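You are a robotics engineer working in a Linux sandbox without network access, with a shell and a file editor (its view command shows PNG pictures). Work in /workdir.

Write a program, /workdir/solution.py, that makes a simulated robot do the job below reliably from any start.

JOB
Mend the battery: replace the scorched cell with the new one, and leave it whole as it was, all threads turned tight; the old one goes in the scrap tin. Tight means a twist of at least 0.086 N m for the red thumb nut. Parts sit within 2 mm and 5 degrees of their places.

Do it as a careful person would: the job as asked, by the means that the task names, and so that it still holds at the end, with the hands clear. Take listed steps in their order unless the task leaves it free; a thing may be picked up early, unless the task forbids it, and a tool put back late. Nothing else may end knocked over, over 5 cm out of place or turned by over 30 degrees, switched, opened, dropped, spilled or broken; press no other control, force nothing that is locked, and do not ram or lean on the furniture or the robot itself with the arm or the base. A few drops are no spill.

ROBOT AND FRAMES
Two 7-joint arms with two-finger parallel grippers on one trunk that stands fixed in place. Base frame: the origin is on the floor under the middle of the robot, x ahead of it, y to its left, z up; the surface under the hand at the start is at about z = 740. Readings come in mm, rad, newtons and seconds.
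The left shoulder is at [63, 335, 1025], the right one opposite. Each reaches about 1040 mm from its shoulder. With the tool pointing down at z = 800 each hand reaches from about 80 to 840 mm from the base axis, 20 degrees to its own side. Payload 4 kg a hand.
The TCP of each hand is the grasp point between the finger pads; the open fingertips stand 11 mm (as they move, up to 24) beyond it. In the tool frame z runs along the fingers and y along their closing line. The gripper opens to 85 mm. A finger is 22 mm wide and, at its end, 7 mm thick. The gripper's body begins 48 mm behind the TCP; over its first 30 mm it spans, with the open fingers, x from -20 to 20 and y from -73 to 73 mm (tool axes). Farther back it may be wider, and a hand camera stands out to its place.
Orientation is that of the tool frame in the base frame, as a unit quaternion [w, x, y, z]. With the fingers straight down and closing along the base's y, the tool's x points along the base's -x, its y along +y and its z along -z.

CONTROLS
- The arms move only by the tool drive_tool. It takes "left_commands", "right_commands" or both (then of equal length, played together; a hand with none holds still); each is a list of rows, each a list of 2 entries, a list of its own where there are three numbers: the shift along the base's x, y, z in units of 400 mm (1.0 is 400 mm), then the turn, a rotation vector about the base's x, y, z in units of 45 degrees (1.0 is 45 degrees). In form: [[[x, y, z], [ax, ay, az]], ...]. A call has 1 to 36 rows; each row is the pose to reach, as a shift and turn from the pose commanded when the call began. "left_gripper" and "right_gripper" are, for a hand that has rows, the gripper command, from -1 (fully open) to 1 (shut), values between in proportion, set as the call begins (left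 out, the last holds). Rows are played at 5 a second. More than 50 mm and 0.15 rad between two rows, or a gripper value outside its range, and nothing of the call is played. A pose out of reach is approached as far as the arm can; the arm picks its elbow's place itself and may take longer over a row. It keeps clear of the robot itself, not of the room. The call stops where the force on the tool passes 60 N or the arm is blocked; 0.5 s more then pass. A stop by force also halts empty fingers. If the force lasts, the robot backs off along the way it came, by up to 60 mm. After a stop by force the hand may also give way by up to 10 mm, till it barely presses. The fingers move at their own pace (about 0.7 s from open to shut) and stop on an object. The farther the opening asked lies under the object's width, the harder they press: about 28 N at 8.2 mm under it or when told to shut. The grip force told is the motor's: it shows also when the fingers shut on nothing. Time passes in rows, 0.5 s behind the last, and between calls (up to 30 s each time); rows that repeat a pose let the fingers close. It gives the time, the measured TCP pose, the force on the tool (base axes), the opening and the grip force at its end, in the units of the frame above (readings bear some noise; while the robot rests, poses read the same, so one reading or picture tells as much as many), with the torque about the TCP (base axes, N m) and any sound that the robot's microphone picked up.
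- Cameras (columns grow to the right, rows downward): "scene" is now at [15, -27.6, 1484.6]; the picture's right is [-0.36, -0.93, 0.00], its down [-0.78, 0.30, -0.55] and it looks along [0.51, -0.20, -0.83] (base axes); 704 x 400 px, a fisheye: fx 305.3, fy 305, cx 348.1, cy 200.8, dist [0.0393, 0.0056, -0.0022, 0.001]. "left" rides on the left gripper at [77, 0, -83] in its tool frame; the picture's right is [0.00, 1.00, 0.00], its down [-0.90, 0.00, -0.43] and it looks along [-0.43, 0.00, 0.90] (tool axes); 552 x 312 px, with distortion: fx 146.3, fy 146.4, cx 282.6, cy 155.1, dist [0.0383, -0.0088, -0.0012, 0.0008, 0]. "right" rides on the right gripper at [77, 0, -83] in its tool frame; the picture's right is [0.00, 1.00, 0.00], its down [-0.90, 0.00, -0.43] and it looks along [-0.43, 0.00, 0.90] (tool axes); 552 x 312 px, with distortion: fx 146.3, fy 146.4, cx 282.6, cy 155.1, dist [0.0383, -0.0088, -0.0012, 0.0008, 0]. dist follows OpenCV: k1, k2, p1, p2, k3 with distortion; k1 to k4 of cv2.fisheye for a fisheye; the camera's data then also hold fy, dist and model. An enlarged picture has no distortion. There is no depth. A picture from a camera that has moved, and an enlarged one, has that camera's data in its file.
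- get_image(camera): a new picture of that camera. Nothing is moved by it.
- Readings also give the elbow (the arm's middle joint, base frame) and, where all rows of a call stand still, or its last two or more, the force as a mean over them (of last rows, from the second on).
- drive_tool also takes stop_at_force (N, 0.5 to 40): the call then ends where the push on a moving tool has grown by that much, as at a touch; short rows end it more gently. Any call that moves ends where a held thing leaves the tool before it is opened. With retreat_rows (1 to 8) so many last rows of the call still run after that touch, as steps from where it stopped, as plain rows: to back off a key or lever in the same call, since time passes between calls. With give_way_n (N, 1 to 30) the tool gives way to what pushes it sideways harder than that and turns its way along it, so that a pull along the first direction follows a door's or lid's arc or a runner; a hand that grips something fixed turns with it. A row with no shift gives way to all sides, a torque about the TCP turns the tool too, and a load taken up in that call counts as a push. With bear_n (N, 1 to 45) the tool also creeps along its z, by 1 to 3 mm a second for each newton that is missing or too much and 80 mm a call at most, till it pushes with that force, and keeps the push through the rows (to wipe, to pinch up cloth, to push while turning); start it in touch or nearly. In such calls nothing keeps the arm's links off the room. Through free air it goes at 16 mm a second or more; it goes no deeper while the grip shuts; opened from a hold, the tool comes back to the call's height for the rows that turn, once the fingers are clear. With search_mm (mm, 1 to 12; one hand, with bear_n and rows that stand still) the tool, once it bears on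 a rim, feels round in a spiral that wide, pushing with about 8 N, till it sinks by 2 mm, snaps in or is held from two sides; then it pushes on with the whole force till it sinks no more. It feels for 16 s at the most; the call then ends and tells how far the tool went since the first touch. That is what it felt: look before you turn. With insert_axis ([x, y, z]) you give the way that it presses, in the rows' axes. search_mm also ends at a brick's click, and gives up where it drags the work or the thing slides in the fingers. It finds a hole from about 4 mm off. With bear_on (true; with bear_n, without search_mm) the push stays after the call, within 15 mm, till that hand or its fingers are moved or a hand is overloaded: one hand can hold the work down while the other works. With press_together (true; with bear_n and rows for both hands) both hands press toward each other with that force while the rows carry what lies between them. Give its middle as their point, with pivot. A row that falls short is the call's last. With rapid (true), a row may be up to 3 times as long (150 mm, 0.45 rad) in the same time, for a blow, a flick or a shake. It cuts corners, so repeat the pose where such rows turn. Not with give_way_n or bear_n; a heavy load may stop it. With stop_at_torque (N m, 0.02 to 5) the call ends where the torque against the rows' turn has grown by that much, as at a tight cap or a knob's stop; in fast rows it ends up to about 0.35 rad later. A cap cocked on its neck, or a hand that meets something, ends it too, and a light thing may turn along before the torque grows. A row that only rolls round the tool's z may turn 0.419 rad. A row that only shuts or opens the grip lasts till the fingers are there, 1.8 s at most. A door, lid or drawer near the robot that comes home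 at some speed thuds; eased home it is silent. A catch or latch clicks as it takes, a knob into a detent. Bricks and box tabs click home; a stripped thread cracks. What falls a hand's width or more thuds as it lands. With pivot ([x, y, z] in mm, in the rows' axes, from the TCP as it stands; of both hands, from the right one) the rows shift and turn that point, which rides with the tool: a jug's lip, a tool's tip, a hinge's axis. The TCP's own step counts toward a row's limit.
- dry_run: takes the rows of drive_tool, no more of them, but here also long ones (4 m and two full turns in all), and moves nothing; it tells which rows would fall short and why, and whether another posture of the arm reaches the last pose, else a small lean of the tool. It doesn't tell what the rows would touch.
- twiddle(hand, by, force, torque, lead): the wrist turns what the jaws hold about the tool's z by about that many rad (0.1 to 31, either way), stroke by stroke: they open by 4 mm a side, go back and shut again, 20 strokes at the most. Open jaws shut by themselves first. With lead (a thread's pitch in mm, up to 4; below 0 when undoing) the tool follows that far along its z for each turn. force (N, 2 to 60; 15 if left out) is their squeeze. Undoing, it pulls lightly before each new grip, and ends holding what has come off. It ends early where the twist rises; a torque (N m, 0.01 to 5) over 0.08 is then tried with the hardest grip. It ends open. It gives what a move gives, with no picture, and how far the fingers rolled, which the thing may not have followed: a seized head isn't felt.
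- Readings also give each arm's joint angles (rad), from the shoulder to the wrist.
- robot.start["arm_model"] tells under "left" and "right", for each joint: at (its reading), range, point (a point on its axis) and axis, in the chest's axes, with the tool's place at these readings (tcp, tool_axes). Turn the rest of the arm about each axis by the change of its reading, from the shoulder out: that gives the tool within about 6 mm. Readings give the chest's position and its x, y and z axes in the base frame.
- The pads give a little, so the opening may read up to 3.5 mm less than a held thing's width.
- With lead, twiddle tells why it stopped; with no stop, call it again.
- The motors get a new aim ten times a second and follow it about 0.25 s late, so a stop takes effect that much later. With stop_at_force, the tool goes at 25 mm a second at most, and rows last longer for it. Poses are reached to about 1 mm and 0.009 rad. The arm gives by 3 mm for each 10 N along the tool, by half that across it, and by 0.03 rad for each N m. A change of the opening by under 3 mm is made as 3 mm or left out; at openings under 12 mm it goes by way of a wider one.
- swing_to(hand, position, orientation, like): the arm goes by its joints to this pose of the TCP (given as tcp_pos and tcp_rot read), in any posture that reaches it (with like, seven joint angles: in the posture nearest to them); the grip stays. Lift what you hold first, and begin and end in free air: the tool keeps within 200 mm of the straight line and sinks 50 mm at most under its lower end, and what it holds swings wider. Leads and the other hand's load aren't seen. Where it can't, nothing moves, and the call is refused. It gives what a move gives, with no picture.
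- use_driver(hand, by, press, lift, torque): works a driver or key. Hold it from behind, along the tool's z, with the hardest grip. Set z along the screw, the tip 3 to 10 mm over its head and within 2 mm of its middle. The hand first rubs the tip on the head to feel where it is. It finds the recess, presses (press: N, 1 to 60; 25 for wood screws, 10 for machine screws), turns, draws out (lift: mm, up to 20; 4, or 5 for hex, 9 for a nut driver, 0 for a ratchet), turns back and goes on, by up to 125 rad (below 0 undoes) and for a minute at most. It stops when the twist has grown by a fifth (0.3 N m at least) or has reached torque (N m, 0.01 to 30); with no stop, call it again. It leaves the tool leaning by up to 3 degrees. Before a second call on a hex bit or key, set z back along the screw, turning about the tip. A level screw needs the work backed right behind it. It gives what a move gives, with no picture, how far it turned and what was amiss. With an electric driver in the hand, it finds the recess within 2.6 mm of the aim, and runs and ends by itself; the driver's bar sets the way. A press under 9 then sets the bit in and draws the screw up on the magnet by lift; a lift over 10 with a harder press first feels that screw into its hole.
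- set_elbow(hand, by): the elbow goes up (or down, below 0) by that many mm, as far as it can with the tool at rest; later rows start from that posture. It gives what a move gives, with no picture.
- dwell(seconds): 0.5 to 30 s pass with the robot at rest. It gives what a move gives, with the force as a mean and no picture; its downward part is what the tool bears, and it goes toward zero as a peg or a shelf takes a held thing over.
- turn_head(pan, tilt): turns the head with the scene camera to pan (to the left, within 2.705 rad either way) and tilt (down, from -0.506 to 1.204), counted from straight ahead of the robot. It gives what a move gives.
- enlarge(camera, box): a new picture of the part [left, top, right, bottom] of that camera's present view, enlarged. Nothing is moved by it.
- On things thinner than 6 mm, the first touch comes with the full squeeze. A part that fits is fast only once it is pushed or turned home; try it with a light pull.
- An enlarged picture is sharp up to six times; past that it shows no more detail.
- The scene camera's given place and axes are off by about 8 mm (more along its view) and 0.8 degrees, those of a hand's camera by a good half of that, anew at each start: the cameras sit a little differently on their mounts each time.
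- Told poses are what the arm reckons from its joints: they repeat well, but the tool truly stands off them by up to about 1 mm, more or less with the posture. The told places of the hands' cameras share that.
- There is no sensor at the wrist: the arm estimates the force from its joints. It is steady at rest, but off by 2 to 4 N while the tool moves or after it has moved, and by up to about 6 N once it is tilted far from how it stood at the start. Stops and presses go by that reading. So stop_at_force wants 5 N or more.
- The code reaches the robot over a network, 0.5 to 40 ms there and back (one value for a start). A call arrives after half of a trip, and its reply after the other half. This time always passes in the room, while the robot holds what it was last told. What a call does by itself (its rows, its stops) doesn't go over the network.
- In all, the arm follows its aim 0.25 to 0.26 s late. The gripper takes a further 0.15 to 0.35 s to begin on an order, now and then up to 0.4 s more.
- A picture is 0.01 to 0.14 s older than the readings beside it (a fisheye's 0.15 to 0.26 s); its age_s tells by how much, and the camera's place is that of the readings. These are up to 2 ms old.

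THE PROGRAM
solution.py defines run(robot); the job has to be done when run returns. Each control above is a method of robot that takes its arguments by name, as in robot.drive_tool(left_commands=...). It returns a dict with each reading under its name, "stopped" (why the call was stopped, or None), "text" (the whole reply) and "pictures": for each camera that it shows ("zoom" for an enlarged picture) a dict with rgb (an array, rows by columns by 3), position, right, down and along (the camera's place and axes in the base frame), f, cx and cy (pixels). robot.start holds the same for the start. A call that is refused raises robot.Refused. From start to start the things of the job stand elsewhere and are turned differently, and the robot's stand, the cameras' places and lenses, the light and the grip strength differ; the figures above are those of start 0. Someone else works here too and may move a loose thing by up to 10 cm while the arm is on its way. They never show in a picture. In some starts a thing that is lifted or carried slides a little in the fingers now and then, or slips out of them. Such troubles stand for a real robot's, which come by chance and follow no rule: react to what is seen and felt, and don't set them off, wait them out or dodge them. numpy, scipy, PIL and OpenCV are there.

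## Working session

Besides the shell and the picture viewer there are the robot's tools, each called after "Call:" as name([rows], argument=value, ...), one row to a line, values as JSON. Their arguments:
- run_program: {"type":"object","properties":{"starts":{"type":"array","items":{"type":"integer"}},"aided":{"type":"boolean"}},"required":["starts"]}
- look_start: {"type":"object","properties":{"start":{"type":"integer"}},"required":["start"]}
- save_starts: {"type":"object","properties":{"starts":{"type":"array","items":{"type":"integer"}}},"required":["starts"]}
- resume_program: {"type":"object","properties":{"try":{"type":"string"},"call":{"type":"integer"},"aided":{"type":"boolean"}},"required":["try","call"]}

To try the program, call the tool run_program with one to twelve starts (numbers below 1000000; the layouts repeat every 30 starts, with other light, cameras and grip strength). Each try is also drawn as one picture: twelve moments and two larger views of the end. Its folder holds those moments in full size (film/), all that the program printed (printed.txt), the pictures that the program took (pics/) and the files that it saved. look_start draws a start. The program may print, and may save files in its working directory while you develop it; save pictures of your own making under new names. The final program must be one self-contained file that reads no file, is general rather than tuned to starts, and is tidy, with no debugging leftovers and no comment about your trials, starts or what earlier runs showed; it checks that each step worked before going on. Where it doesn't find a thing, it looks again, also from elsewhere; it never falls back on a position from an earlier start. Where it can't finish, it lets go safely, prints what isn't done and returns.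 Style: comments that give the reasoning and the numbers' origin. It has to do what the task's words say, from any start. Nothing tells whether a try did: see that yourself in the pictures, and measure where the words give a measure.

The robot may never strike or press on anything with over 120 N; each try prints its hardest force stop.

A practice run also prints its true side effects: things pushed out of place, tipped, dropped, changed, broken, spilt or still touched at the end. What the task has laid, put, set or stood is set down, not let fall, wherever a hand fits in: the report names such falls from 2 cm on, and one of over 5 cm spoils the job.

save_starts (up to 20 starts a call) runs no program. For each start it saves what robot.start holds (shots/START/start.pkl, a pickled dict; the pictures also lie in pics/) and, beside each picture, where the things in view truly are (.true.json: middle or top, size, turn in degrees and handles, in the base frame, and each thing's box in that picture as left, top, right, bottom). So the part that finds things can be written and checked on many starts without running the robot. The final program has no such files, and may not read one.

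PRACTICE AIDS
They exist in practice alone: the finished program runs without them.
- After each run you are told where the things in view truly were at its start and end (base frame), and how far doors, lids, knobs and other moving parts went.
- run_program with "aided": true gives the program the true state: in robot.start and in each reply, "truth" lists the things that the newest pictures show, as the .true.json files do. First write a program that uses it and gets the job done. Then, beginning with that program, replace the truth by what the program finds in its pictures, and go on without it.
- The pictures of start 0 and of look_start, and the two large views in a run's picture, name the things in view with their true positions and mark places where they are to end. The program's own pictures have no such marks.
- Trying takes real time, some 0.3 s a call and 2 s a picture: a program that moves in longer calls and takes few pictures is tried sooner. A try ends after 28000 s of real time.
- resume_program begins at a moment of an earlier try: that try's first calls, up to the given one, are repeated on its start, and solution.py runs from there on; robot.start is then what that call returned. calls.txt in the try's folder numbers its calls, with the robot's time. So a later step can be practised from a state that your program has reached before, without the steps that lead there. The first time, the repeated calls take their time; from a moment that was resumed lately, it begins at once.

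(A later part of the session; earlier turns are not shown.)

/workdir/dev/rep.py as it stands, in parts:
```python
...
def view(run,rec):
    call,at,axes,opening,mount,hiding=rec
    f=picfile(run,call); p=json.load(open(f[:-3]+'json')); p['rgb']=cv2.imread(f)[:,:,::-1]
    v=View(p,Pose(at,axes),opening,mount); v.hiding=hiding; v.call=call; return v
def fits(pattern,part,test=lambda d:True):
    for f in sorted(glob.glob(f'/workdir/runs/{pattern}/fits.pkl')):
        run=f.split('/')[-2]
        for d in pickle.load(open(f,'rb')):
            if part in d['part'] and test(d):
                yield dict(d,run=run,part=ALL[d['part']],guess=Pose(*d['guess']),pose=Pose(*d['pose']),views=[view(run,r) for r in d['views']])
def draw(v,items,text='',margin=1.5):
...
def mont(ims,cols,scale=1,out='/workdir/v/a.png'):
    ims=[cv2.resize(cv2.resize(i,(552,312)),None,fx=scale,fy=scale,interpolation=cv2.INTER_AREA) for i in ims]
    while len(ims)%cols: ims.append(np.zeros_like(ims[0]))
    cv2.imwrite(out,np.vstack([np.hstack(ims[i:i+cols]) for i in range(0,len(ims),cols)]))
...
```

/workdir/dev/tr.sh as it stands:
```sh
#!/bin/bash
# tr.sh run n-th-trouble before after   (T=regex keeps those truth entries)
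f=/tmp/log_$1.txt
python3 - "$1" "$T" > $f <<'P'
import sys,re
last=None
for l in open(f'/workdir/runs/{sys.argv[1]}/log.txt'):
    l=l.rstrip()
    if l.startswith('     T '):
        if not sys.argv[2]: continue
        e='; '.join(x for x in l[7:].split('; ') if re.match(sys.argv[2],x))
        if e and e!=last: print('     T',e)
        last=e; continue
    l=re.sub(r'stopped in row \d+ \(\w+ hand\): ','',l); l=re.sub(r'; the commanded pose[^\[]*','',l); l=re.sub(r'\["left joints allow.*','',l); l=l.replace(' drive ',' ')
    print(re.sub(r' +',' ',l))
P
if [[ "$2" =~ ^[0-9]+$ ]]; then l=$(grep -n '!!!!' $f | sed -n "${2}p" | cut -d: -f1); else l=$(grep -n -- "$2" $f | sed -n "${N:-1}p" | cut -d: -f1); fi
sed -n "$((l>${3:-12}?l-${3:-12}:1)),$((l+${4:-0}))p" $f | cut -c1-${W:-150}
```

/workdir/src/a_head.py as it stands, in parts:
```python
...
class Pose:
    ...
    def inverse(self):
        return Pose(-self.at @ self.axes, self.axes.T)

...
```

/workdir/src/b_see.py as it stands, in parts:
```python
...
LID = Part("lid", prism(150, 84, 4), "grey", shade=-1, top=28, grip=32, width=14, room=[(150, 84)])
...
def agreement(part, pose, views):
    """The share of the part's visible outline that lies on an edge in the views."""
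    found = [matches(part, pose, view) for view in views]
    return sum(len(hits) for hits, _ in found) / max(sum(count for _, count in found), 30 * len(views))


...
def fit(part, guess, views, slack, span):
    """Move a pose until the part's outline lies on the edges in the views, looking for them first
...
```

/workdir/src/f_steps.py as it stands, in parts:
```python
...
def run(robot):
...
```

```bash
cd /workdir && W=170 T='nut|case' dev/tr.sh 026_start17 '==== 11' 0 62 | grep -vE 'g9.0 *$'; python3 - <<'E'
exec(open('dev/rep.py').read())
F=[d for d in fits('026_start17','lid',lambda d:d['span']==4)]
for d in F: print(d['views'][0].call,d['q'])
d=F[-1]; v=d['views'][0]
ims=[draw(v,[(LID,d['pose'])],'before %d'%v.call)]
rec=(v.call+2,v.tool.at+[0,0,7],v.tool.axes,v.opening,np.zeros(6),[])
for r in pickle.load(open('runs/026_start17/fits.pkl','rb')):
    if r['views'][0][0]==v.call: mount=r['views'][0][4]
v2=view('026_start17',(v.call+2,v.tool.at+[0,0,7],v.tool.axes,v.opening,mount,[]))
ims.append(draw(v2,[(LID,d['pose'])],'after q%.2f'%agreement(LID,d['pose'],[v2])))
mont(ims,2,1.3)
E
```

```text
==== 11 screw on the right nut attempt 0 call 460 t 878.3
 > start_nut right nut
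 > find right nut
 461 882s r 532.5 -435.5 855.7 y74.5 t0.2 w40.7 F [-0.7 0.8 2.2] j7 -75 ey -316
 fit right nut [462] 531.3 -436.7 750.0 y-105.8 t0.0 d [ 0.9 -0.8 0. ] q0.42
 < find 531.3 -436.7 750.0 y-105.8 t0.0
 > pick right nut 531.3 -436.7 750.0 y-105.8 t0.0
 463 884s r 530.7 -437.2 856.0 y74.0 t0.2 w34.5 F [0. 0.7 0.8] j7 -75 ey -316
     T case 481 -542 772 y-78 t0; nut 468 -481 793 y176 t0; nut 532 -436 756 y75 t3
 466 890s r 531.7 -436.8 775.9 y74.5 t0.3 w22.3 F [-1.6 1.1 1.8] j7 -71 ey -326
     T case 481 -542 772 y-78 t0; nut 468 -481 793 y176 t0; nut 532 -437 780 y75 t3
 467 893s r 531.6 -437.3 799.9 y74.5 t0.2 w22.3 F [-0.1 0.6 -0.5] j7 -72 ey -323
     T case 481 -542 772 y-78 t0; nut 468 -481 793 y176 t0; nut 532 -436 837 y75 t3
 468 894s r 531.6 -436.8 856.3 y74.5 t0.3 w22.3 F [-0.6 0.7 0.1] j7 -75 ey -316
 > find case
     T case 481 -542 772 y-78 t0; nut 468 -481 793 y176 t0; nut 480 -542 836 y75 t3
 469 896s r 479.7 -542.5 855.7 y74.5 t0.2 w22.3 F [-0.6 0.4 1.9] j7 -61 ey -374
 fit lid [470] 480.2 -541.0 783.0 y-78.8 t0.0 d [-1.1 0.7 0. ] q0.84
 < find 480.2 -541.0 750.0 y-78.8 t0.0
     T case 481 -542 772 y-78 t0; nut 468 -481 793 y176 t0; nut 492 -601 836 y-167 t2
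 471 900s r 492.3 -601.2 855.7 y-167.9 t0.1 w22.3 F [-0.4 -0.2 -0.3] j7 42 ey -484
 > check_grasp
 fit right nut [472] 492.4 -601.1 831.2 y11.8 t0.3 d [0. 0.1 1.4] q1.00
 grasp [ 0.1 -0.1 24.5] [-0. 0.3 0.3]
 fit stud [473] 493.1 -602.6 794.0 y-0.0 t0.0 d [ 0.8 -0.8 0. ] q0.99
 > lower 493.1 -602.6 791.9 y11.8 t0.0
     T case 481 -542 772 y-78 t0; nut 468 -481 793 y176 t0; nut 492 -603 837 y-167 t2
 474 901s r 492.5 -602.8 856.1 y-167.9 t0.2 w22.3 F [-0.4 1.4 0.4] j7 42 ey -485
     T case 481 -542 772 y-78 t0; nut 468 -481 793 y176 t0; nut 493 -603 807 y-167 t3
     T case 481 -542 772 y-78 t0; nut 468 -481 793 y176 t0; nut 493 -603 804 y-167 t2
     T case 481 -542 772 y-78 t0; nut 468 -481 793 y176 t0; nut 492 -603 801 y-167 t2
     T case 481 -543 772 y-79 t0; nut 468 -482 793 y176 t0; nut 493 -603 798 y-165 t0
 478 906s r 493.1 -603.4 817.6 y-168.1 t0.5 w22.1 F [ 1.7 -0.5 1.6] j7 41 ey -493 g9.0 STOP force
     T case 481 -543 772 y-79 t0; nut 468 -482 793 y176 t0; nut 493 -603 798 y-164 t0
 479 908s r 493.1 -603.5 817.5 y-168.0 t0.2 w22.1 F [1.5 0.2 2. ] j7 41 ey -494 g9.0 STOP force
 < lower 1.0661716665438234
 off [-0. -0.8 1.1]
     T case 481 -542 772 y-78 t0; nut 468 -482 793 y176 t0; nut 493 -603 798 y16 t0
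 480 912s r 493.2 -603.0 817.2 y11.9 t0.5 w22.1 F [-2.4 1.4 3.5] j7 -105 ey -375
 > thread_holds right nut
 fit lid [481] 480.9 -541.7 783.0 y-78.4 t0.0 d [-0.1 -0.1 0. ] q0.93
     T case 480 -543 774 y-78 t2; nut 468 -481 794 y176 t2; nut 493 -603 802 y16 t2
 482 914s r 492.6 -602.4 822.2 y12.3 t0.5 w22.1 F [-1.6 -0.4 -4.2] j7 -105 ey -373
 < thread_holds False
 > find case
     T case 479 -545 806 y-77 t6; nut 466 -483 821 y177 t6; nut 493 -603 838 y18 t6
 484 915s r 493.5 -602.8 857.8 y12.3 t0.4 w22.3 F [ 0.3 0.8 -2.1] j7 -107 ey -367
     T case 467 -483 804 y-78 t5; nut 455 -421 820 y176 t5; nut 480 -541 835 y18 t5
 485 916s r 480.5 -541.7 855.7 y12.2 t0.3 w22.3 F [-0.8 -0.4 -2.9] j7 -111 ey -328
     T case 467 -483 804 y-78 t5; nut 455 -421 820 y176 t5; nut 480 -542 835 y18 t5
 fit lid [486] 486.0 -527.8 783.0 y-70.8 t0.0 d [-12.7 7.6 0. ] q0.10
 > survey
     T case 509 -326 816 y-88 t47; nut 507 -268 785 y171 t47; nut 510 -350 879 y113 t47
 487 919s r 509.8 -348.4 899.7 y90.0 t0.2 w21.6 F [-0.9 0.1 -3.6] j7 -72 ey -276
     T case 514 -413 818 y-94 t43; nut 517 -353 791 y167 t43; nut 511 -440 879 y111 t43
 489 920s r 510.6 -439.2 900.3 y90.0 t0.2 w21.2 F [-0.7 2.3 -3.1] j7 -61 ey -316
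     T case 514 -507 820 y-95 t39; nut 518 -446 798 y165 t39; nut 510 -539 879 y109 t39
 491 922s r 510.2 -538.3 899.9 y90.0 t0.2 w21.2 F [-2.4 0.2 -3.2] j7 -50 ey -367
118 1.0
218 1.0
403 0.975609756097561
481 0.925
```

View /workdir/v/a.png

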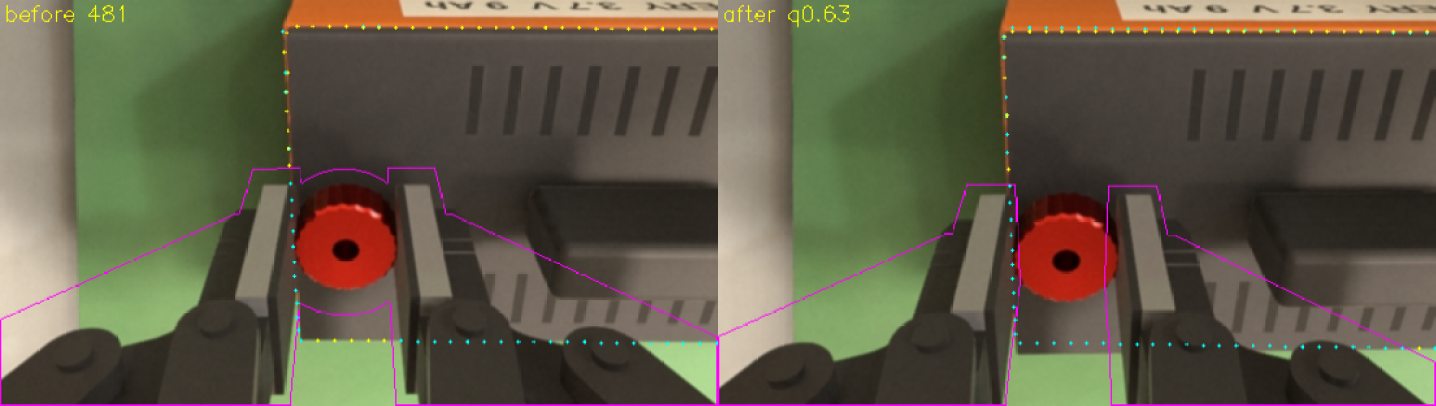

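```bash
cd /workdir && cat > dev/t12.py <<'E'
exec(open('dev/rep.py').read())
out=[]
for d in fits('026*','lid',lambda d:d['span']==4):
    v=d['views'][0]; run=d['run']
    for r in pickle.load(open(f'runs/{run}/fits.pkl','rb')):
        if r['views'][0][0]==v.call: rec=r['views'][0]
    v2=view(run,(v.call+2,v.tool.at+[0,0,6],v.tool.axes,v.opening,rec[4],[h+[0,0,6] for h in rec[5]]))
    rise=v2.told.at[2]-v.told.at[2]
    p,q=fit(LID,d['pose'],[v2],(3,3,10,3,5,2),5)
    nut=d['pose'].inverse()(np.r_[v.tool.at[:2],783])
    out.append((v.call>300,round(agreement(LID,d['pose'],[v2])/d['q'],2),round(d['q'],2),round(rise,1),round(p(nut)[2]-783,1),round(q,2),run[9:],v.call))
for o in sorted(out): print(*o)
E
python3 dev/t12.py | awk '{printf "%s | ", $0; if (NR%3==0) print ""}'
```

```text
False 0.87 0.85 7.7 -0.3 0.89 20 218 | False 0.9 1.0 6.6 -0.6 0.9 15 217 | False 0.9 1.0 6.8 -0.8 1.0 19 117 | 
False 0.91 0.91 7.0 -0.3 0.79 0 219 | False 0.91 1.0 6.6 -0.6 0.91 15 117 | False 0.95 0.83 7.3 -0.0 0.88 16 218 | 
False 0.95 1.0 6.4 0.2 1.0 17 218 | False 0.98 1.0 6.6 0.2 1.0 44 218 | False 0.98 1.0 7.0 -0.8 1.0 19 217 | 
False 1.0 0.95 6.5 -0.5 1.0 12 218 | False 1.0 0.98 7.2 -0.5 1.0 33 217 | False 1.0 1.0 6.4 -0.1 1.0 53 117 | 
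False 1.0 1.0 6.7 -0.7 1.0 33 117 | False 1.0 1.0 6.8 -0.6 1.0 43 118 | False 1.0 1.0 6.8 -0.1 1.0 44 118 | 
False 1.0 1.0 6.9 -0.5 1.0 0 119 | False 1.0 1.0 7.0 -0.4 0.98 16 118 | False 1.0 1.0 7.2 -0.5 1.0 53 219 | 
False 1.0 1.0 7.2 0.0 1.0 43 218 | False 1.0 1.0 7.2 0.1 1.0 17 118 | False 1.01 0.84 6.7 -0.4 0.82 21 242 | 
False 1.01 0.89 6.5 3.9 0.83 20 117 | False 1.02 0.96 7.1 -0.2 0.98 21 142 | False 1.02 0.98 7.1 -0.4 0.98 12 118 | 
True 0.0 0.98 4.7 4.7 0.98 19 478 | True 0.0 0.98 5.5 5.3 1.0 44 408 | True 0.0 1.0 4.9 4.6 1.0 21 513 | 
True 0.0 1.0 5.0 4.6 1.0 16 421 | True 0.0 1.0 5.1 4.2 1.0 44 487 | True 0.0 1.0 5.2 -3.6 0.72 0 401 | 
True 0.0 1.0 5.4 5.4 1.0 15 433 | True 0.0 1.0 5.4 5.4 1.0 21 435 | True 0.03 0.9 5.1 5.0 0.95 16 499 | 
True 0.05 0.98 5.2 6.0 0.95 17 403 | True 0.06 0.92 5.7 4.1 0.91 20 569 | True 0.12 0.84 5.1 4.5 0.95 0 479 | 
True 0.16 1.0 5.4 4.6 1.0 19 400 | True 0.21 0.98 5.5 3.3 1.0 33 478 | True 0.21 1.0 5.2 4.7 0.97 43 403 | 
True 0.3 0.76 5.5 7.1 0.84 20 485 | True 0.33 1.0 4.8 4.5 0.95 43 488 | True 0.39 0.95 5.1 5.7 0.95 12 426 | 
True 0.42 0.89 4.9 23.6 0.07 12 504 | True 0.44 1.0 5.0 3.8 0.97 15 511 | True 0.53 1.0 5.4 5.2 1.0 33 400 | 
True 0.68 0.92 5.0 3.6 0.93 17 481 | 
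```

```bash
cd /workdir && wc -l src/*.py && cat src/a_head.py src/c_map.py
```

```text
  129 src/a_head.py
  230 src/b_see.py
  149 src/c_map.py
  136 src/d_arm.py
  248 src/e_job.py
  400 src/f_steps.py
 1292 total
"""Mend the battery: open the case, swap the scorched cell for the new one, close it tight.

The right hand does the work and its camera does all the seeing; the left hand holds the case
down while the old cell is pulled out. Lengths are in mm, angles in degrees unless said otherwise.
"""
from functools import partial

import cv2
import numpy as np
from scipy.optimize import least_squares
from scipy.spatial.transform import Rotation

# Heights in the base frame, from the bench and the sizes of the parts.
TABLE_Z = 740.0
BOARD_Z = 750.0                 # the green kit board is 10 thick
PEG_Z = BOARD_Z + 6             # the wooden pegs on it
FEEDER_Z = TABLE_Z + 76         # the dark label feeder left of the board
CELL_Z = BOARD_Z + 15           # axis of a cell in its slot
BAR_Z = BOARD_Z + 25            # underside of the clamp bar on its posts
RIM_Z = BOARD_Z + 33            # rim of the case, underside of the lid
LID_TOP_Z = RIM_Z + 4
STUD_Z = BOARD_Z + 44           # tips of the two threaded studs
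SAFE_Z = FEEDER_Z + 40          # TCP height at which fingers and any held part pass over everything

STUDS = (-62.0, 62.0)           # along the case, from its middle
SLOTS = (-36.0, 0.0, 36.0)
CELL_LENGTH = 65.0
PITCH = 0.8                     # M5 thread
ATTEMPTS = 5                    # at each step
UP = np.array([0.0, 0.0, 1.0])


class Trouble(Exception):
    """A step did not work and could not be put right."""


# ---------------------------------------------------------------- geometry

def turned(vector):
    """Rotation matrix of a rotation vector in rad."""
    return Rotation.from_rotvec(vector).as_matrix()


def about(axis, degrees):
    return turned(np.radians(degrees) * np.asarray(axis, float))


def wrap(degrees, period=360):
    return (degrees + period / 2) % period - period / 2


class Pose:
    """A place and a set of axes (the columns), of a part or of the tool."""

    def __init__(self, at, axes):
        self.at = np.array(at, float)
        self.axes = np.array(axes, float)

    @staticmethod
    def flat(x, y, z, yaw):
        return Pose([x, y, z], about(UP, yaw))

    def __call__(self, points):
        return np.asarray(points, float) @ self.axes.T + self.at

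    def __mul__(self, other):
        return Pose(self(other.at), self.axes @ other.axes)

    def inverse(self):
        return Pose(-self.at @ self.axes, self.axes.T)

    def shifted(self, by):
        return Pose(self.at + by, self.axes)

    def raised(self, by):
        return self.shifted(by * UP)

    @property
    def yaw(self):
        """Heading of the y axis less 90 degrees: the tool and a flat part both read plainly."""
        return np.degrees(np.arctan2(-self.axes[0, 1], self.axes[1, 1]))

    @property
    def tilt(self):
        return np.degrees(np.arccos(min(1.0, abs(self.axes[2, 2]))))


HALF_TURN = Pose.flat(0, 0, 0, 180)


def apart(one, other):
    """Distance between two poses, seen from above."""
    return np.linalg.norm((one.at - other.at)[:2])


def hand_down(x, y, z, yaw):
    """Tool pointing straight down. At yaw 0 the camera is on the robot's side, at 90 on the right."""
    return Pose([x, y, z], about(UP, yaw) @ np.diag([-1.0, 1.0, -1.0]))


def box(xs, ys, zs):
    return np.array([[x, y, z] for x in xs for y in ys for z in zs], float)


def prism(length, width, height, corner=0.0):
    """Points that span an upright body with rounded corners, its foot's middle at the origin."""
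    angle = np.radians(np.arange(7.5, 360, 15))
    round_ = np.stack([np.cos(angle), np.sin(angle)], 1)
    ring = np.unique(np.sign(round_) * [length / 2 - corner, width / 2 - corner] + corner * round_, axis=0)
    return np.array([[x, y, z] for x, y in ring for z in (0.0, height)])


def tip_reach(opening):
    """How far the fingertips stand beyond the TCP: 11 when open, 24 when shut (links 57 long)."""
    return np.sqrt(57.15 ** 2 - (opening / 2 - 5) ** 2) - 32.1


def finger_blocks(opening, margin=0.0):
    """Convex blocks (tool frame) that cover each finger: its pad, then the links up to the body."""
    inner, tip, m = opening / 2, tip_reach(opening), margin
    blocks = []
    for side in (-1, 1):
        pad = box((-11 - m, 11 + m), (inner - m, inner + 7 + m), (tip + m, tip - 38))
        links = np.vstack([box((-11 - m, 11 + m), (inner - m, inner + 8 + m), (tip - 16,)),
                           box((-16 - m, 16 + m), (inner - m, inner + 26 + m), (tip - 46,)),
                           box((-20 - m, 20 + m), (inner - m, 66 + opening / 12 + m), (-52,))])
        blocks += [pad * [1, side, 1], links * [1, side, 1]]
    return blocks


# ---------------------------------------------------------------- the bench from above

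CELL_MM = 2.0       # grid of the maps; it spans all that the right hand reaches on its side
GRID = np.stack(np.meshgrid(np.arange(160, 820, CELL_MM), np.arange(-820, -140, CELL_MM), indexing="ij"), -1)


def from_above(views, z):
    """Colours on GRID at height z, each from the view that looks down on it most steeply,
    and the mask of what was seen at all."""
    points = np.dstack([GRID, np.full(GRID.shape[:2], z)])
    rgb = np.zeros(points.shape, np.float32)
    nearest = np.full(GRID.shape[:2], np.inf)
    for view in views:
        pixels = view.project(points)
        away = np.linalg.norm(GRID - view.camera.at[:2], axis=2)
        take = (view.sample(view.open_part(5), pixels) > 0.99) & (away < nearest)
        rgb[take], nearest[take] = view.sample(view.rgb, pixels)[take], away[take]
    return rgb, np.isfinite(nearest)


def greenness(rgb):
    return (rgb[..., 1] - np.maximum(rgb[..., 0], rgb[..., 2])) / (rgb.sum(-1) + 30)


def outside_by(points, pose, size):
    """Distance of points (x, y) from a rectangle of that size round the pose; 0 inside."""
    local = (points - pose.at[:2]) @ about(UP, pose.yaw)[:2, :2]
    return np.linalg.norm(np.maximum(np.abs(local) - np.asarray(size[:2]) / 2, 0), axis=-1)


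def stamp(size, yaw, reach):
    """The same distance on a small grid, for use as a filter kernel."""
    steps = CELL_MM * np.arange(-int(reach / CELL_MM), int(reach / CELL_MM) + 1)
    return outside_by(np.stack(np.meshgrid(steps, steps, indexing="ij"), -1), Pose.flat(0, 0, 0, yaw), size)


def hand_points(opening):
    """Points all over the fingers, the gripper's body and what is mounted on it (tool frame)."""
    blocks = finger_blocks(opening) + [box((-45, 45), (-45, 45), (-78, -200)),      # body
                                       box((-75, 104), (-22, 22), (-62, -115)),     # camera and its opposite
                                       box((0, 90), (-47, 47), (-130, -200))]       # wrist housing
    share = np.linspace(0, 1, 9)[:, None, None, None]
    return np.vstack([(b[:, None] * share + b[None] * (1 - share)).reshape(-1, 3) for b in blocks])


def headroom(heights, tool, opening):
    """How far the hand's lowest point stands over the height map; below 0 it would hit."""
    points = tool(hand_points(opening))
    index = np.round((points[:, :2] - GRID[0, 0]) / CELL_MM).astype(int)
    index = np.clip(index, 0, np.array(heights.shape) - 1)
    return np.min(points[:, 2] - heights[index[:, 0], index[:, 1]])


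class Bench:
    """What a survey shows: the green board, its bare patches, and where a part may be."""

    def __init__(self, views):
        self.views = views
        rgb, seen = from_above(views, BOARD_Z)
        green = colours(rgb)["green"] & seen
        _, labels, stats, _ = cv2.connectedComponentsWithStats(green.astype(np.uint8))
        green = np.isin(labels, 1 + np.flatnonzero(stats[1:, cv2.CC_STAT_AREA] > 600))
        if green.sum() * CELL_MM ** 2 < 0.3 * np.prod(BOARD.size[:2]):
            raise Trouble("the green board is not in view")
        (x, y), _, yaw = cv2.minAreaRect(GRID[green].astype(np.float32))
        self.board, _ = fit(BOARD, Pose.flat(x, y, BOARD_Z, wrap(yaw, 90)), views, FLAT, 12)
        self.beyond = outside_by(GRID, self.board, BOARD.size)
        # A peg is only three pixels wide and leaves them greenish, so bare means plainly green.
        self.bare = np.zeros_like(green)
        for view in views:
            hue = greenness(from_above([view], BOARD_Z)[0])
            self.bare |= hue > 0.45 * np.median(greenness(rgb)[green])
        # Round the board, light grey is bare table. The feeder begins at the dark face on the left.
        rgb, seen = from_above(views, TABLE_Z)
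        light = rgb.sum(2)
        table = np.median(light[seen & (self.beyond > 4) & (self.beyond < 30)])
        self.bare |= seen & (self.beyond > 0) & colours(rgb)["grey"] & (light > 0.6 * table)
        dark = seen & (self.past(GRID, 1, 1) > 6) & (light < 0.42 * table) & (GRID[..., 0] > x - 20)
        dark = cv2.morphologyEx(dark.astype(np.uint8), cv2.MORPH_OPEN, np.ones((9, 9)))
        self.feeder = np.maximum.accumulate(cv2.dilate(dark, np.ones((9, 3))), axis=1) > 0

    def past(self, points, axis, side):
        """How far points lie past one edge of the board: (0, 1) is the far one, (1, 1) the left."""
        return side * (points[..., :2] - self.board.at[:2]) @ self.board.axes[:2, axis] - BOARD.size[axis] / 2

    def ground(self, pose):
        return BOARD_Z if outside_by(pose.at[:2], self.board, BOARD.size) == 0 else TABLE_Z

    def heights(self, things, lying=None):
        """Height map with the known things on it. The wall is at least 40 right of the board. The
        leaflet leans back by 36 degrees from a foot at least 40 behind the board, and behind any
        part that is there (`lying`: its points)."""
        foot = 40 if lying is None else max(40, self.past(lying, 0, 1).max() + 4)
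        heights = TABLE_Z + np.maximum(self.past(GRID, 0, 1) - foot, 0) / np.tan(np.radians(36))
        heights[self.beyond < 1] = BOARD_Z
        heights[self.feeder] = np.maximum(heights[self.feeder], FEEDER_Z)
        heights[GRID[..., 1] < self.board(BOARD.points)[:, 1].min() - 40] = 2000
        for part, pose in things.items():
            under = outside_by(GRID, pose, part.size) < 2
            heights[under] = np.maximum(heights[under], pose.at[2] + part.top)
        return heights

    def search(self, part, z, taken):
        """Likely poses of a part whose origin is at height z, best first: its outline is to be
        filled with its colour and a band round it free of it."""
        rgb, seen = from_above(self.views, z + part.middle[2])
        classes = colours(rgb)
        match = classes["red" if part in NUTS else part.colour].astype(float)
        if part in (LID, TIN, BAR):     # as grey as the table, so only the board tells anything
            match = np.where(classes["green"], 0.0, np.where(self.beyond > 0, 0.5, match if part is BAR else 1.0))
        match = np.where(seen, match, 0.3).astype(np.float32)
        yaws = [0] if part in NUTS else np.arange(-180, 0, 5)
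        scores = []
        for yaw in yaws:
            away = stamp(part.size - 4, yaw, np.hypot(*part.size[:2]) / 2 + 14)
            body, band = away == 0, (away > 4) & (away < 12)
            scores.append(cv2.filter2D(match, -1, body / body.sum() - band / band.sum()))
        score, which = np.max(scores, 0), np.argmax(scores, 0)
        score[self.beyond > 110] = 0
        for other, pose in taken.items():
            score[outside_by(GRID, pose, other.size) < 4] = 0
        poses = []
        while score.max() > 0.25 and len(poses) < 3:
            spot = np.unravel_index(score.argmax(), score.shape)
            poses.append(Pose.flat(*GRID[spot], z, yaws[which[spot]]))
            score[outside_by(GRID, poses[-1], part.size) < 8] = 0
        return poses

    def free_spots(self, part, things, near):
        """For each way round, the best bare place on the board for a part, with its score: how
        clear it is of the rest (up to 12), less a little for the way from `near`."""
        edge = (outside_by(GRID, self.board, BOARD.size - 12) > 0) & (self.beyond < 10)     # is no obstacle
        room = CELL_MM * cv2.distanceTransform((self.bare | edge).astype(np.uint8), cv2.DIST_L2, 5)
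        inside = -np.max([self.past(GRID, axis, side) for axis in (0, 1) for side in (-1, 1)], 0)
        # The lid may overhang, with its middle 15 inside the edge at least.
        room = np.minimum(room, np.minimum(inside + 27, 9 + inside / 6) if part is LID else inside)
        for other, pose in things.items():
            # The case creeps while its nuts are turned, and the fingers need room beside a cell.
            # To come near these counts three times as much as to lie on pegs.
            room = np.minimum(room, 3 * (outside_by(GRID, pose, other.size) - {CASE: 12, NEW_CELL: 16}.get(other, 5)))
        room = np.minimum(room, 12).astype(np.float32)
        spots = []
        for yaw in near.yaw + np.arange(-90, 90, 15):
            body = np.any([stamp(size, yaw, 88) == 0 for size in part.room], 0)
            score = cv2.erode(room, body.astype(np.uint8)) - 0.02 * np.linalg.norm(GRID - near.at[:2], axis=2)
            spot = np.unravel_index(score.argmax(), score.shape)
            spots += [(score[spot], Pose.flat(*GRID[spot], BOARD_Z - part.foot, yaw + flip)) for flip in (0, 180)]
        return spots
```

```bash
cd /workdir && cat src/d_arm.py
```

```text
# ---------------------------------------------------------------- moving and looking

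def bearing(pose):
    """Heading of a place from the right shoulder."""
    return np.degrees(np.arctan2(pose.at[1] + 335, pose.at[0] - 60))


def wind(tool):
    """How far the right wrist is wound from the middle of its range (about 175 either way)."""
    return wrap(tool.yaw - bearing(tool) - 154)


def wound(pose, z, degrees):
    """The tool straight down over a place, with the wrist wound that far."""
    return hand_down(*pose.at[:2], z, bearing(pose) + 154 + degrees)


class Arm:
    """One arm: its latest readings, and moves to poses in the base frame."""

    def __init__(self, robot, side):
        self.robot, self.side = robot, side
        self.holds = None           # width of what is carried
        self.note(robot.start)

    def note(self, reply):
        def reading(name):
            return reply[self.side + "_" + name]

        self.pose = Pose(reading("tcp_pos"), Rotation.from_quat(np.roll(reading("tcp_rot"), -1)).as_matrix())
        self.opening, self.joints, self.elbow = reading("grip_width"), reading("joint angles"), reading("elbow")
        self.stopped = reply.get("stopped") or ""
        if self.holds and self.opening < self.holds - 5:
            self.holds = None
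            raise Trouble("it slipped out of the fingers")

    def call(self, control, **arguments):
        self.note(getattr(self.robot, control)(hand=self.side, **arguments))

    def play(self, rows, opening=None, **options):
        """Rows of (shift, rotation vector in rad). The last is repeated, for the arm to settle."""
        options[self.side + "_commands"] = [[(shift / 400).tolist(), (turn / (np.pi / 4)).tolist()]
                                            for shift, turn in rows + rows[-1:]]
        if opening is not None:
            options[self.side + "_gripper"] = float(np.clip(1 - 2 * opening / 85, -1, 1))
        self.note(self.robot.drive_tool(**options))

    def fingers(self, opening):
        self.holds = None
        self.play([(np.zeros(3), np.zeros(3))], opening)

    def roll(self, degrees, rise=0.0):
        """Turn about the vertical. Faster than 0.2 rad a row, the arm would swing its elbow."""
        shares = np.linspace(0, 1, int(abs(np.radians(degrees)) / 0.2) + 2)[1:]
        self.play([(share * rise * UP, share * np.radians(degrees) * UP) for share in shares])

    def turn_to(self, goal):
        """The turn about the vertical that leads to a pose; the right wrist goes the way it can."""
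        if self.side == "left":
            return wrap(goal.yaw - self.pose.yaw)
        joint = np.degrees(self.joints[6])
        now = joint + wrap(wind(self.pose) - joint)
        return wind(goal) - now + bearing(goal) - bearing(self.pose)

    def way(self, goal, stride=35.0):
        """Poses on the straight way to a goal, at most `stride` and 0.14 rad apart."""
        shift, turn = goal.at - self.pose.at, self.turn_to(goal)
        lean = Rotation.from_matrix(about(UP, -turn) @ goal.axes @ self.pose.axes.T).as_rotvec()
        count = int(max(np.linalg.norm(shift) / stride, (abs(np.radians(turn)) + np.linalg.norm(lean)) / 0.14)) + 1
        return [Pose(self.pose.at + share * shift, about(UP, share * turn) @ turned(share * lean) @ self.pose.axes)
                for share in np.linspace(0, 1, count + 1)[1:]]

    def move(self, goal, opening=None, stride=35.0, **options):
        """Go straight to a pose, in calls of 21 rows, which keeps each call's turn under a half."""
        start, poses = self.pose, self.way(goal, stride)
        while poses:
            batch, poses = poses[:21], poses[21:]
            self.play([(pose.at - start.at, Rotation.from_matrix(pose.axes @ start.axes.T).as_rotvec())
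                       for pose in batch], opening, **options)
            start = batch[-1]
            if self.stopped:
                return

    def swing(self, goal, like):
        """Go by the joints, which may change the arm's posture."""
        self.call("swing_to", position=goal.at.tolist(), like=list(like),
                  orientation=np.roll(Rotation.from_matrix(goal.axes).as_quat(), 1).tolist())

    def go(self, goal, opening=None):
        """A move through free air, which has to arrive."""
        for _ in range(2):
            self.move(goal, opening)
            if np.linalg.norm(goal.at - self.pose.at) < 5 and abs(wrap(goal.yaw - self.pose.yaw)) < 5:
                return
            if self.stopped:
                break
        raise Trouble(f"the {self.side} hand did not arrive: {self.stopped or 'out of reach'}")

    def feel(self, goal, stride=2.0, guard=9.0):
        """A slow move down that ends at a touch; True if nothing was in the way. The force is only
        estimated, so a stop counts when the next try gets no farther."""
        for _ in range(6):
            before = self.pose.at
            self.move(goal, stride=stride, stop_at_force=guard)
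            short = self.pose.at[2] - goal.at[2]
            if not self.stopped:
                if short > 2:       # the arm is soft and gave before the force was reached: unload it
                    self.move(self.pose.raised(short))
                return short <= 2
            if np.linalg.norm(self.pose.at - before) < 1:
                break
        return False


class Eye:
    """The right hand's camera."""

    def __init__(self, robot, arm):
        self.robot, self.arm = robot, arm
        self.mount = np.zeros(6)
        self.lens = View(robot.get_image(camera="right")["pictures"]["right"], arm.pose, arm.opening, self.mount)
        self.in_tool = arm.pose.inverse() * self.lens.told

    def look(self, points=None, margin=0.0):
        """An enlarged picture of some points and a margin round them, or of all there is to see."""
        size = np.array(self.lens.rgb.shape[1::-1])
        low, high = np.zeros(2), size
        if points is not None:
            self.lens.camera = self.arm.pose * self.in_tool
            pixels = self.lens.project(points)
            pad = 6 + margin * self.lens.f / np.median(self.lens.depth(points))
            low = np.clip(pixels.min(0) - pad, 0, size - 52)        # 52 rows are enlarged six times
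            high = np.clip(pixels.max(0) + pad, low + 52, size)
        picture = self.robot.enlarge(camera="right", box=[int(edge) for edge in (*low, *high)])["pictures"]["zoom"]
        return View(picture, self.arm.pose, self.arm.opening, self.mount)
```

```bash
cd /workdir && cat src/e_job.py
```

```text
# ---------------------------------------------------------------- handling parts

LEFT_REST = hand_down(375, 100, 1060, 0)        # clear of the right hand's camera and elbow


class Hands:
    """Finding, picking up and putting down the parts, and what is known of where they are."""

    def __init__(self, robot):
        self.right, self.left = Arm(robot, "right"), Arm(robot, "left")
        self.eye = Eye(robot, self.right)
        self.bench = None
        self.things = {}                    # poses of the case and of all that lies about
        self.fitted = {LID, BAR, OLD_CELL, *NUTS}       # what is in its place in the battery
        self.astray = set()                 # parts that have fallen somewhere
        self.held = self.grasp = None       # the part in the right hand, and its pose in the tool frame
        self.close_views = []               # the pictures of the latest close look
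        self.surveys = 0

    # ------------------------------------------------ getting about

    def rise(self):
        if self.right.pose.at[2] < SAFE_Z - 3:
            self.right.go(self.right.pose.raised(SAFE_Z - self.right.pose.at[2]))

    def travel(self, goal, opening=None):
        """To a pose at the safe height or above; by the board's middle if the wall is in the way."""
        arm = self.right
        goal = goal.raised(max(SAFE_Z - goal.at[2], 0))
        self.rise()
        if self.bench:
            heights = self.bench.heights({})
            if min(headroom(heights, pose, 40) for pose in arm.way(goal)) < 0:
                for axes in (arm.pose.axes, goal.axes):
                    arm.go(Pose([*self.bench.board.at[:2], goal.at[2]], axes))
        arm.go(goal, opening)
        self.mind_elbow()

    def mind_elbow(self):
        """Rolling the wrist tips the elbow sideways, where the wall is; at its highest it is over the arm."""
        across = about(UP, -bearing(self.right.pose)) @ np.subtract(self.right.elbow, [60, -335, 0])
        if abs(across[1]) > 130:
            self.right.call("set_elbow", by=200)

    def clear_hand(self, tool, opening, things):
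        """A pose of the tool turned about the vertical by as little as keeps the hand off everything."""
        heights = self.bench.heights(things)
        poses = [Pose(tool.at, about(UP, turn) @ tool.axes) for turn in sorted(range(-180, 180, 15), key=abs)]
        poses = [pose for pose in poses if abs(wind(pose)) < 150]
        return max(poses, key=lambda pose: min(headroom(heights, pose, opening), 0))

    def others(self, *parts):
        return {part: pose for part, pose in self.things.items() if part not in parts}

    # ------------------------------------------------ finding things

    def look(self, points=None, margin=0.0):
        view = self.eye.look(points, margin)
        if self.held:
            grown = (self.held.points - self.held.middle) * (1 + 6 / self.held.size) + self.held.middle
            view.hiding = [(self.right.pose * self.grasp)(grown)]
        return view

    def survey(self):
        """Two pictures of the whole bench, each time from slightly other places. With a part in the
        hand they are taken low, and from the sides, since the part hides what is under it."""
        x, y = self.bench.board.at[:2] if self.bench else (470, -450)
        x += (0, -40, 40)[self.surveys % 3]
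        self.surveys += 1
        views = []
        for shift in (150, 60, -40) if self.held else (100, -40):
            self.travel(hand_down(x, y + shift, 900 if self.held else 1020, 90), None if self.held else 85)
            views.append(self.look())
        self.bench = Bench(views)

    def viewpoint(self, part, pose):
        """From where a part is looked at: from over it, but from beside it when the lid is carried."""
        tool = part.hand(pose) if not self.held else Pose(pose.at, self.right.pose.axes)
        if self.held is LID:
            tool = LID.hand(pose).shifted(-110 * pose.axes[:, 1])
        return self.clear_hand(hand_down(*tool.at[:2], SAFE_Z, tool.yaw), 40, {})

    def inspect(self, part, guess):
        """A part's pose from close by, or None if it is not near the guess."""
        for _ in range(3):
            tool = self.viewpoint(part, guess)
            self.travel(tool, None if self.held else 85 if part in (LID, CASE) else 40)
            views = [self.look(guess(part.points), 15)]
            pose, quality = fit(part, guess, views, ROUND if part in NUTS else FLAT, 12)
            if part in NUTS and part not in self.fitted and self.bench.ground(pose) != pose.at[2]:
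                pose, quality = fit(part, pose.raised(self.bench.ground(pose) - pose.at[2]), views, ROUND, 12)
            if part in CELLS and quality > 0.15:
                # A cell may lie on pegs or off the board: a second picture from its side gives its height.
                inward = np.sign((self.bench.board.at - pose.at) @ pose.axes[:, 1]) * pose.axes[:, 1]
                self.travel(tool.shifted(70 * inward * [1, 1, 0]))
                views.append(self.look(pose(part.points), 20))
                pose, quality = fit(part, pose, views, LYING, 8)
                pose = views[0].red_end_first(pose) * Pose.flat(0.75, 0, 0, 0)      # half its pole
            # The tin is as grey as the table, so where it nears the board's edge its outline is lost.
            whole = part in NUTS or end_shows(part, pose, views[0])
            if quality > (0.28 if part is TIN else 0.4) and whole and apart(pose, guess) < 12:
                self.close_views = views
                return pose
            if quality < 0.25:
                return None
            guess = pose
        return None

    def find(self, part):
        """Look at a part where it was; if it is not there, search the bench. The closed case is
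        found by its lid."""
        seen, lift = (LID, RIM_Z - BOARD_Z) if part is CASE and LID in self.fitted else (part, 0)
        before = self.things.get(part)
        guesses = [before.raised(lift)] if before else self.bench.search(seen, BOARD_Z - part.foot + lift, self.things)
        for attempt in range(4):
            for guess in guesses:
                if before and part not in CELLS and abs(wrap(guess.yaw - before.yaw)) > 90:
                    guess = guess * HALF_TURN           # keep it the same way round
                pose = self.inspect(seen, guess)
                if pose:
                    self.things[part] = pose.raised(-lift)
                    return self.things[part]
            if attempt < 3:
                self.survey()
                guesses = self.bench.search(seen, BOARD_Z - part.foot + lift, {} if attempt else self.others(part))
        raise Trouble(f"the {part.name} was not found")

    def check_grasp(self):
        """See whether a held nut or the lid has slid down the fingers, or the lid has swung. The
        bar and the cells show too little of their depth, and have no more than 6 to slide."""
        part, guess = self.held, self.right.pose * self.grasp
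        if part in (LID, *NUTS):
            view = self.eye.look(guess(part.points), 14)
            for slack in (SLID, GRIPPED)[:1 + (part is LID)]:
                pose, quality = fit(part, guess, [view], slack, 8)
                if quality > 0.55:
                    self.grasp = self.right.pose.inverse() * pose
                    return

    # ------------------------------------------------ picking up and putting down

    def grip(self, part, pose, width):
        self.right.fingers(0)
        if abs(self.right.opening - width) > 3:
            self.right.fingers(width + 8)
            raise Trouble(f"the fingers did not close on the {part.name}")
        self.right.holds = width
        self.held, self.grasp = part, self.right.pose.inverse() * pose
        self.grasp.at[1] = 0.0          # the fingers centre it

    def reach_down(self, tool, opening):
        self.travel(tool, opening)
        if not (self.right.feel(tool.raised(10), stride=10) and self.right.feel(tool)):
            if self.right.pose.at[2] > tool.at[2] + 3:
                raise Trouble("something is in the fingers' way")

    def pick(self, part, pose, tool=None, width=None):
        tool, width = tool or part.hand(pose), width or part.width
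        self.reach_down(tool, width + (8.5 if part in CELLS else 13))
        self.grip(part, pose, width)
        self.things.pop(part, None)
        self.fitted.discard(part)
        self.astray.discard(part)
        self.right.move(self.right.pose.raised(24), stride=2.5)     # slowly off studs and out of clips
        self.rise()

    def lower(self, goal, approach, guard=9.0):
        """Bring the held part down on a pose, till it bears; gives how much too high it then is.
        The last steps above `approach` are each aimed anew, which takes up the joints' play."""
        tool = goal * self.grasp.inverse()
        self.travel(tool)
        for height, stride in ((approach + 6, 10), (approach + 3, 2), (approach, 2)):
            if not self.right.feel(tool.raised(height), stride):
                break
        else:
            self.right.feel(tool.raised(-3 - 0.7 * guard), guard=guard)     # the arm gives 0.5 per N
        if self.right.pose.at[2] > tool.at[2] + 2.5:
            self.check_grasp()
        return (self.right.pose * self.grasp).at[2] - goal.at[2]

    def let_go(self):
        self.right.fingers(self.right.opening + 8.5)
        self.held = self.grasp = None

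    def parking(self, part, grasp=None):
        """A free place for a part, where the hand can put it down and take it again. Room is kept
        for the lid and the bar while the nuts come off."""
        things, case = self.others(part), self.things[CASE]
        for other in (LID, BAR, part) if part in NUTS and LID in self.fitted else (part,):
            heights = self.bench.heights(things)

            def worth(spot):
                score, pose = spot
                tools = [other.hand(pose)] + ([pose * grasp.inverse()] if grasp and other is part else [])
                return (score - sum(0.01 * abs(wind(tool) + 50) + 50 * (abs(wind(tool)) > 140)
                                    - 5 * min(headroom(heights, tool, other.width + 13), 0) for tool in tools))

            things[other] = max(self.bench.free_spots(other, things, case), key=worth)[1]
        return things[part]

    def put_down(self, place):
        """Set the held part down. A slide in the fingers or a peg makes it touch up to 7 early; if it
        is more, something has come to lie there, and another place is taken."""
        part = self.held
        for _ in range(3):
            if self.lower(place, approach=6) < 7:
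                break
            self.survey()
            for other in (TIN, NEW_CELL):
                if other in self.others(part):
                    self.find(other)
            place = self.parking(part, self.grasp)
        else:
            self.lower(place, approach=6)
        pose = self.right.pose * self.grasp
        self.things[part] = Pose.flat(*pose.at[:2], place.at[2], pose.yaw)
        self.let_go()
        self.rise()

    def pick_cell(self, part, skip):
        """Pick up a loose cell by the grip that has most room: from the sides, at its middle if
        possible, or else by its ends. `skip` passes over grips that have failed."""
        pose = self.find(part)
        heights = self.bench.heights(self.others(part), pose(part.points))
        rgb, seen = from_above(self.close_views[:1], PEG_Z)
        pegs = seen & colours(rgb)["grey"] & (outside_by(GRID, self.bench.board, BOARD.size - 8) == 0)
        pegs &= outside_by(GRID, pose, part.size) > 0
        heights[pegs] = np.maximum(heights[pegs], PEG_Z)
        grips = []
        for turn, shift in [(turn, shift) for turn in (0, 180) for shift in (0, -6, 6, -14, 14, -22, 22)] + [(90, 0), (-90, 0)]:
            width = CELL_LENGTH if abs(turn) == 90 else part.width
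            tool = part.hand(pose * Pose.flat(shift, 0, tip_reach(width) - tip_reach(part.width), turn))
            # Up to 3 higher, the fingertips still reach 2 below the cell's axis.
            lack = max(0.5 - min(headroom(heights, tool, opening) for opening in (width, width + 10)), 0)
            cost = min(lack, 3) + 10 * np.log1p(max(lack - 3, 0)) + 2 * (turn != 0) + 2 * (abs(shift) > 6)
            cost += 0.02 * abs(shift) + 20 * (abs(wind(tool)) > 160)
            grips.append((cost, len(grips), tool.raised(min(lack, 3)), width))
        self.pick(part, pose, *sorted(grips)[skip % 5][2:])

    def pick_up(self, part, skip=0):
        """Take a part from wherever it lies."""
        if part in CELLS:
            return self.pick_cell(part, skip)
        pose = self.find(part)
        if part in NUTS:
            pose = Pose.flat(*pose.at, self.clear_hand(part.hand(pose), part.width + 13, self.others(part)).yaw - 180)
        self.pick(part, pose)
```

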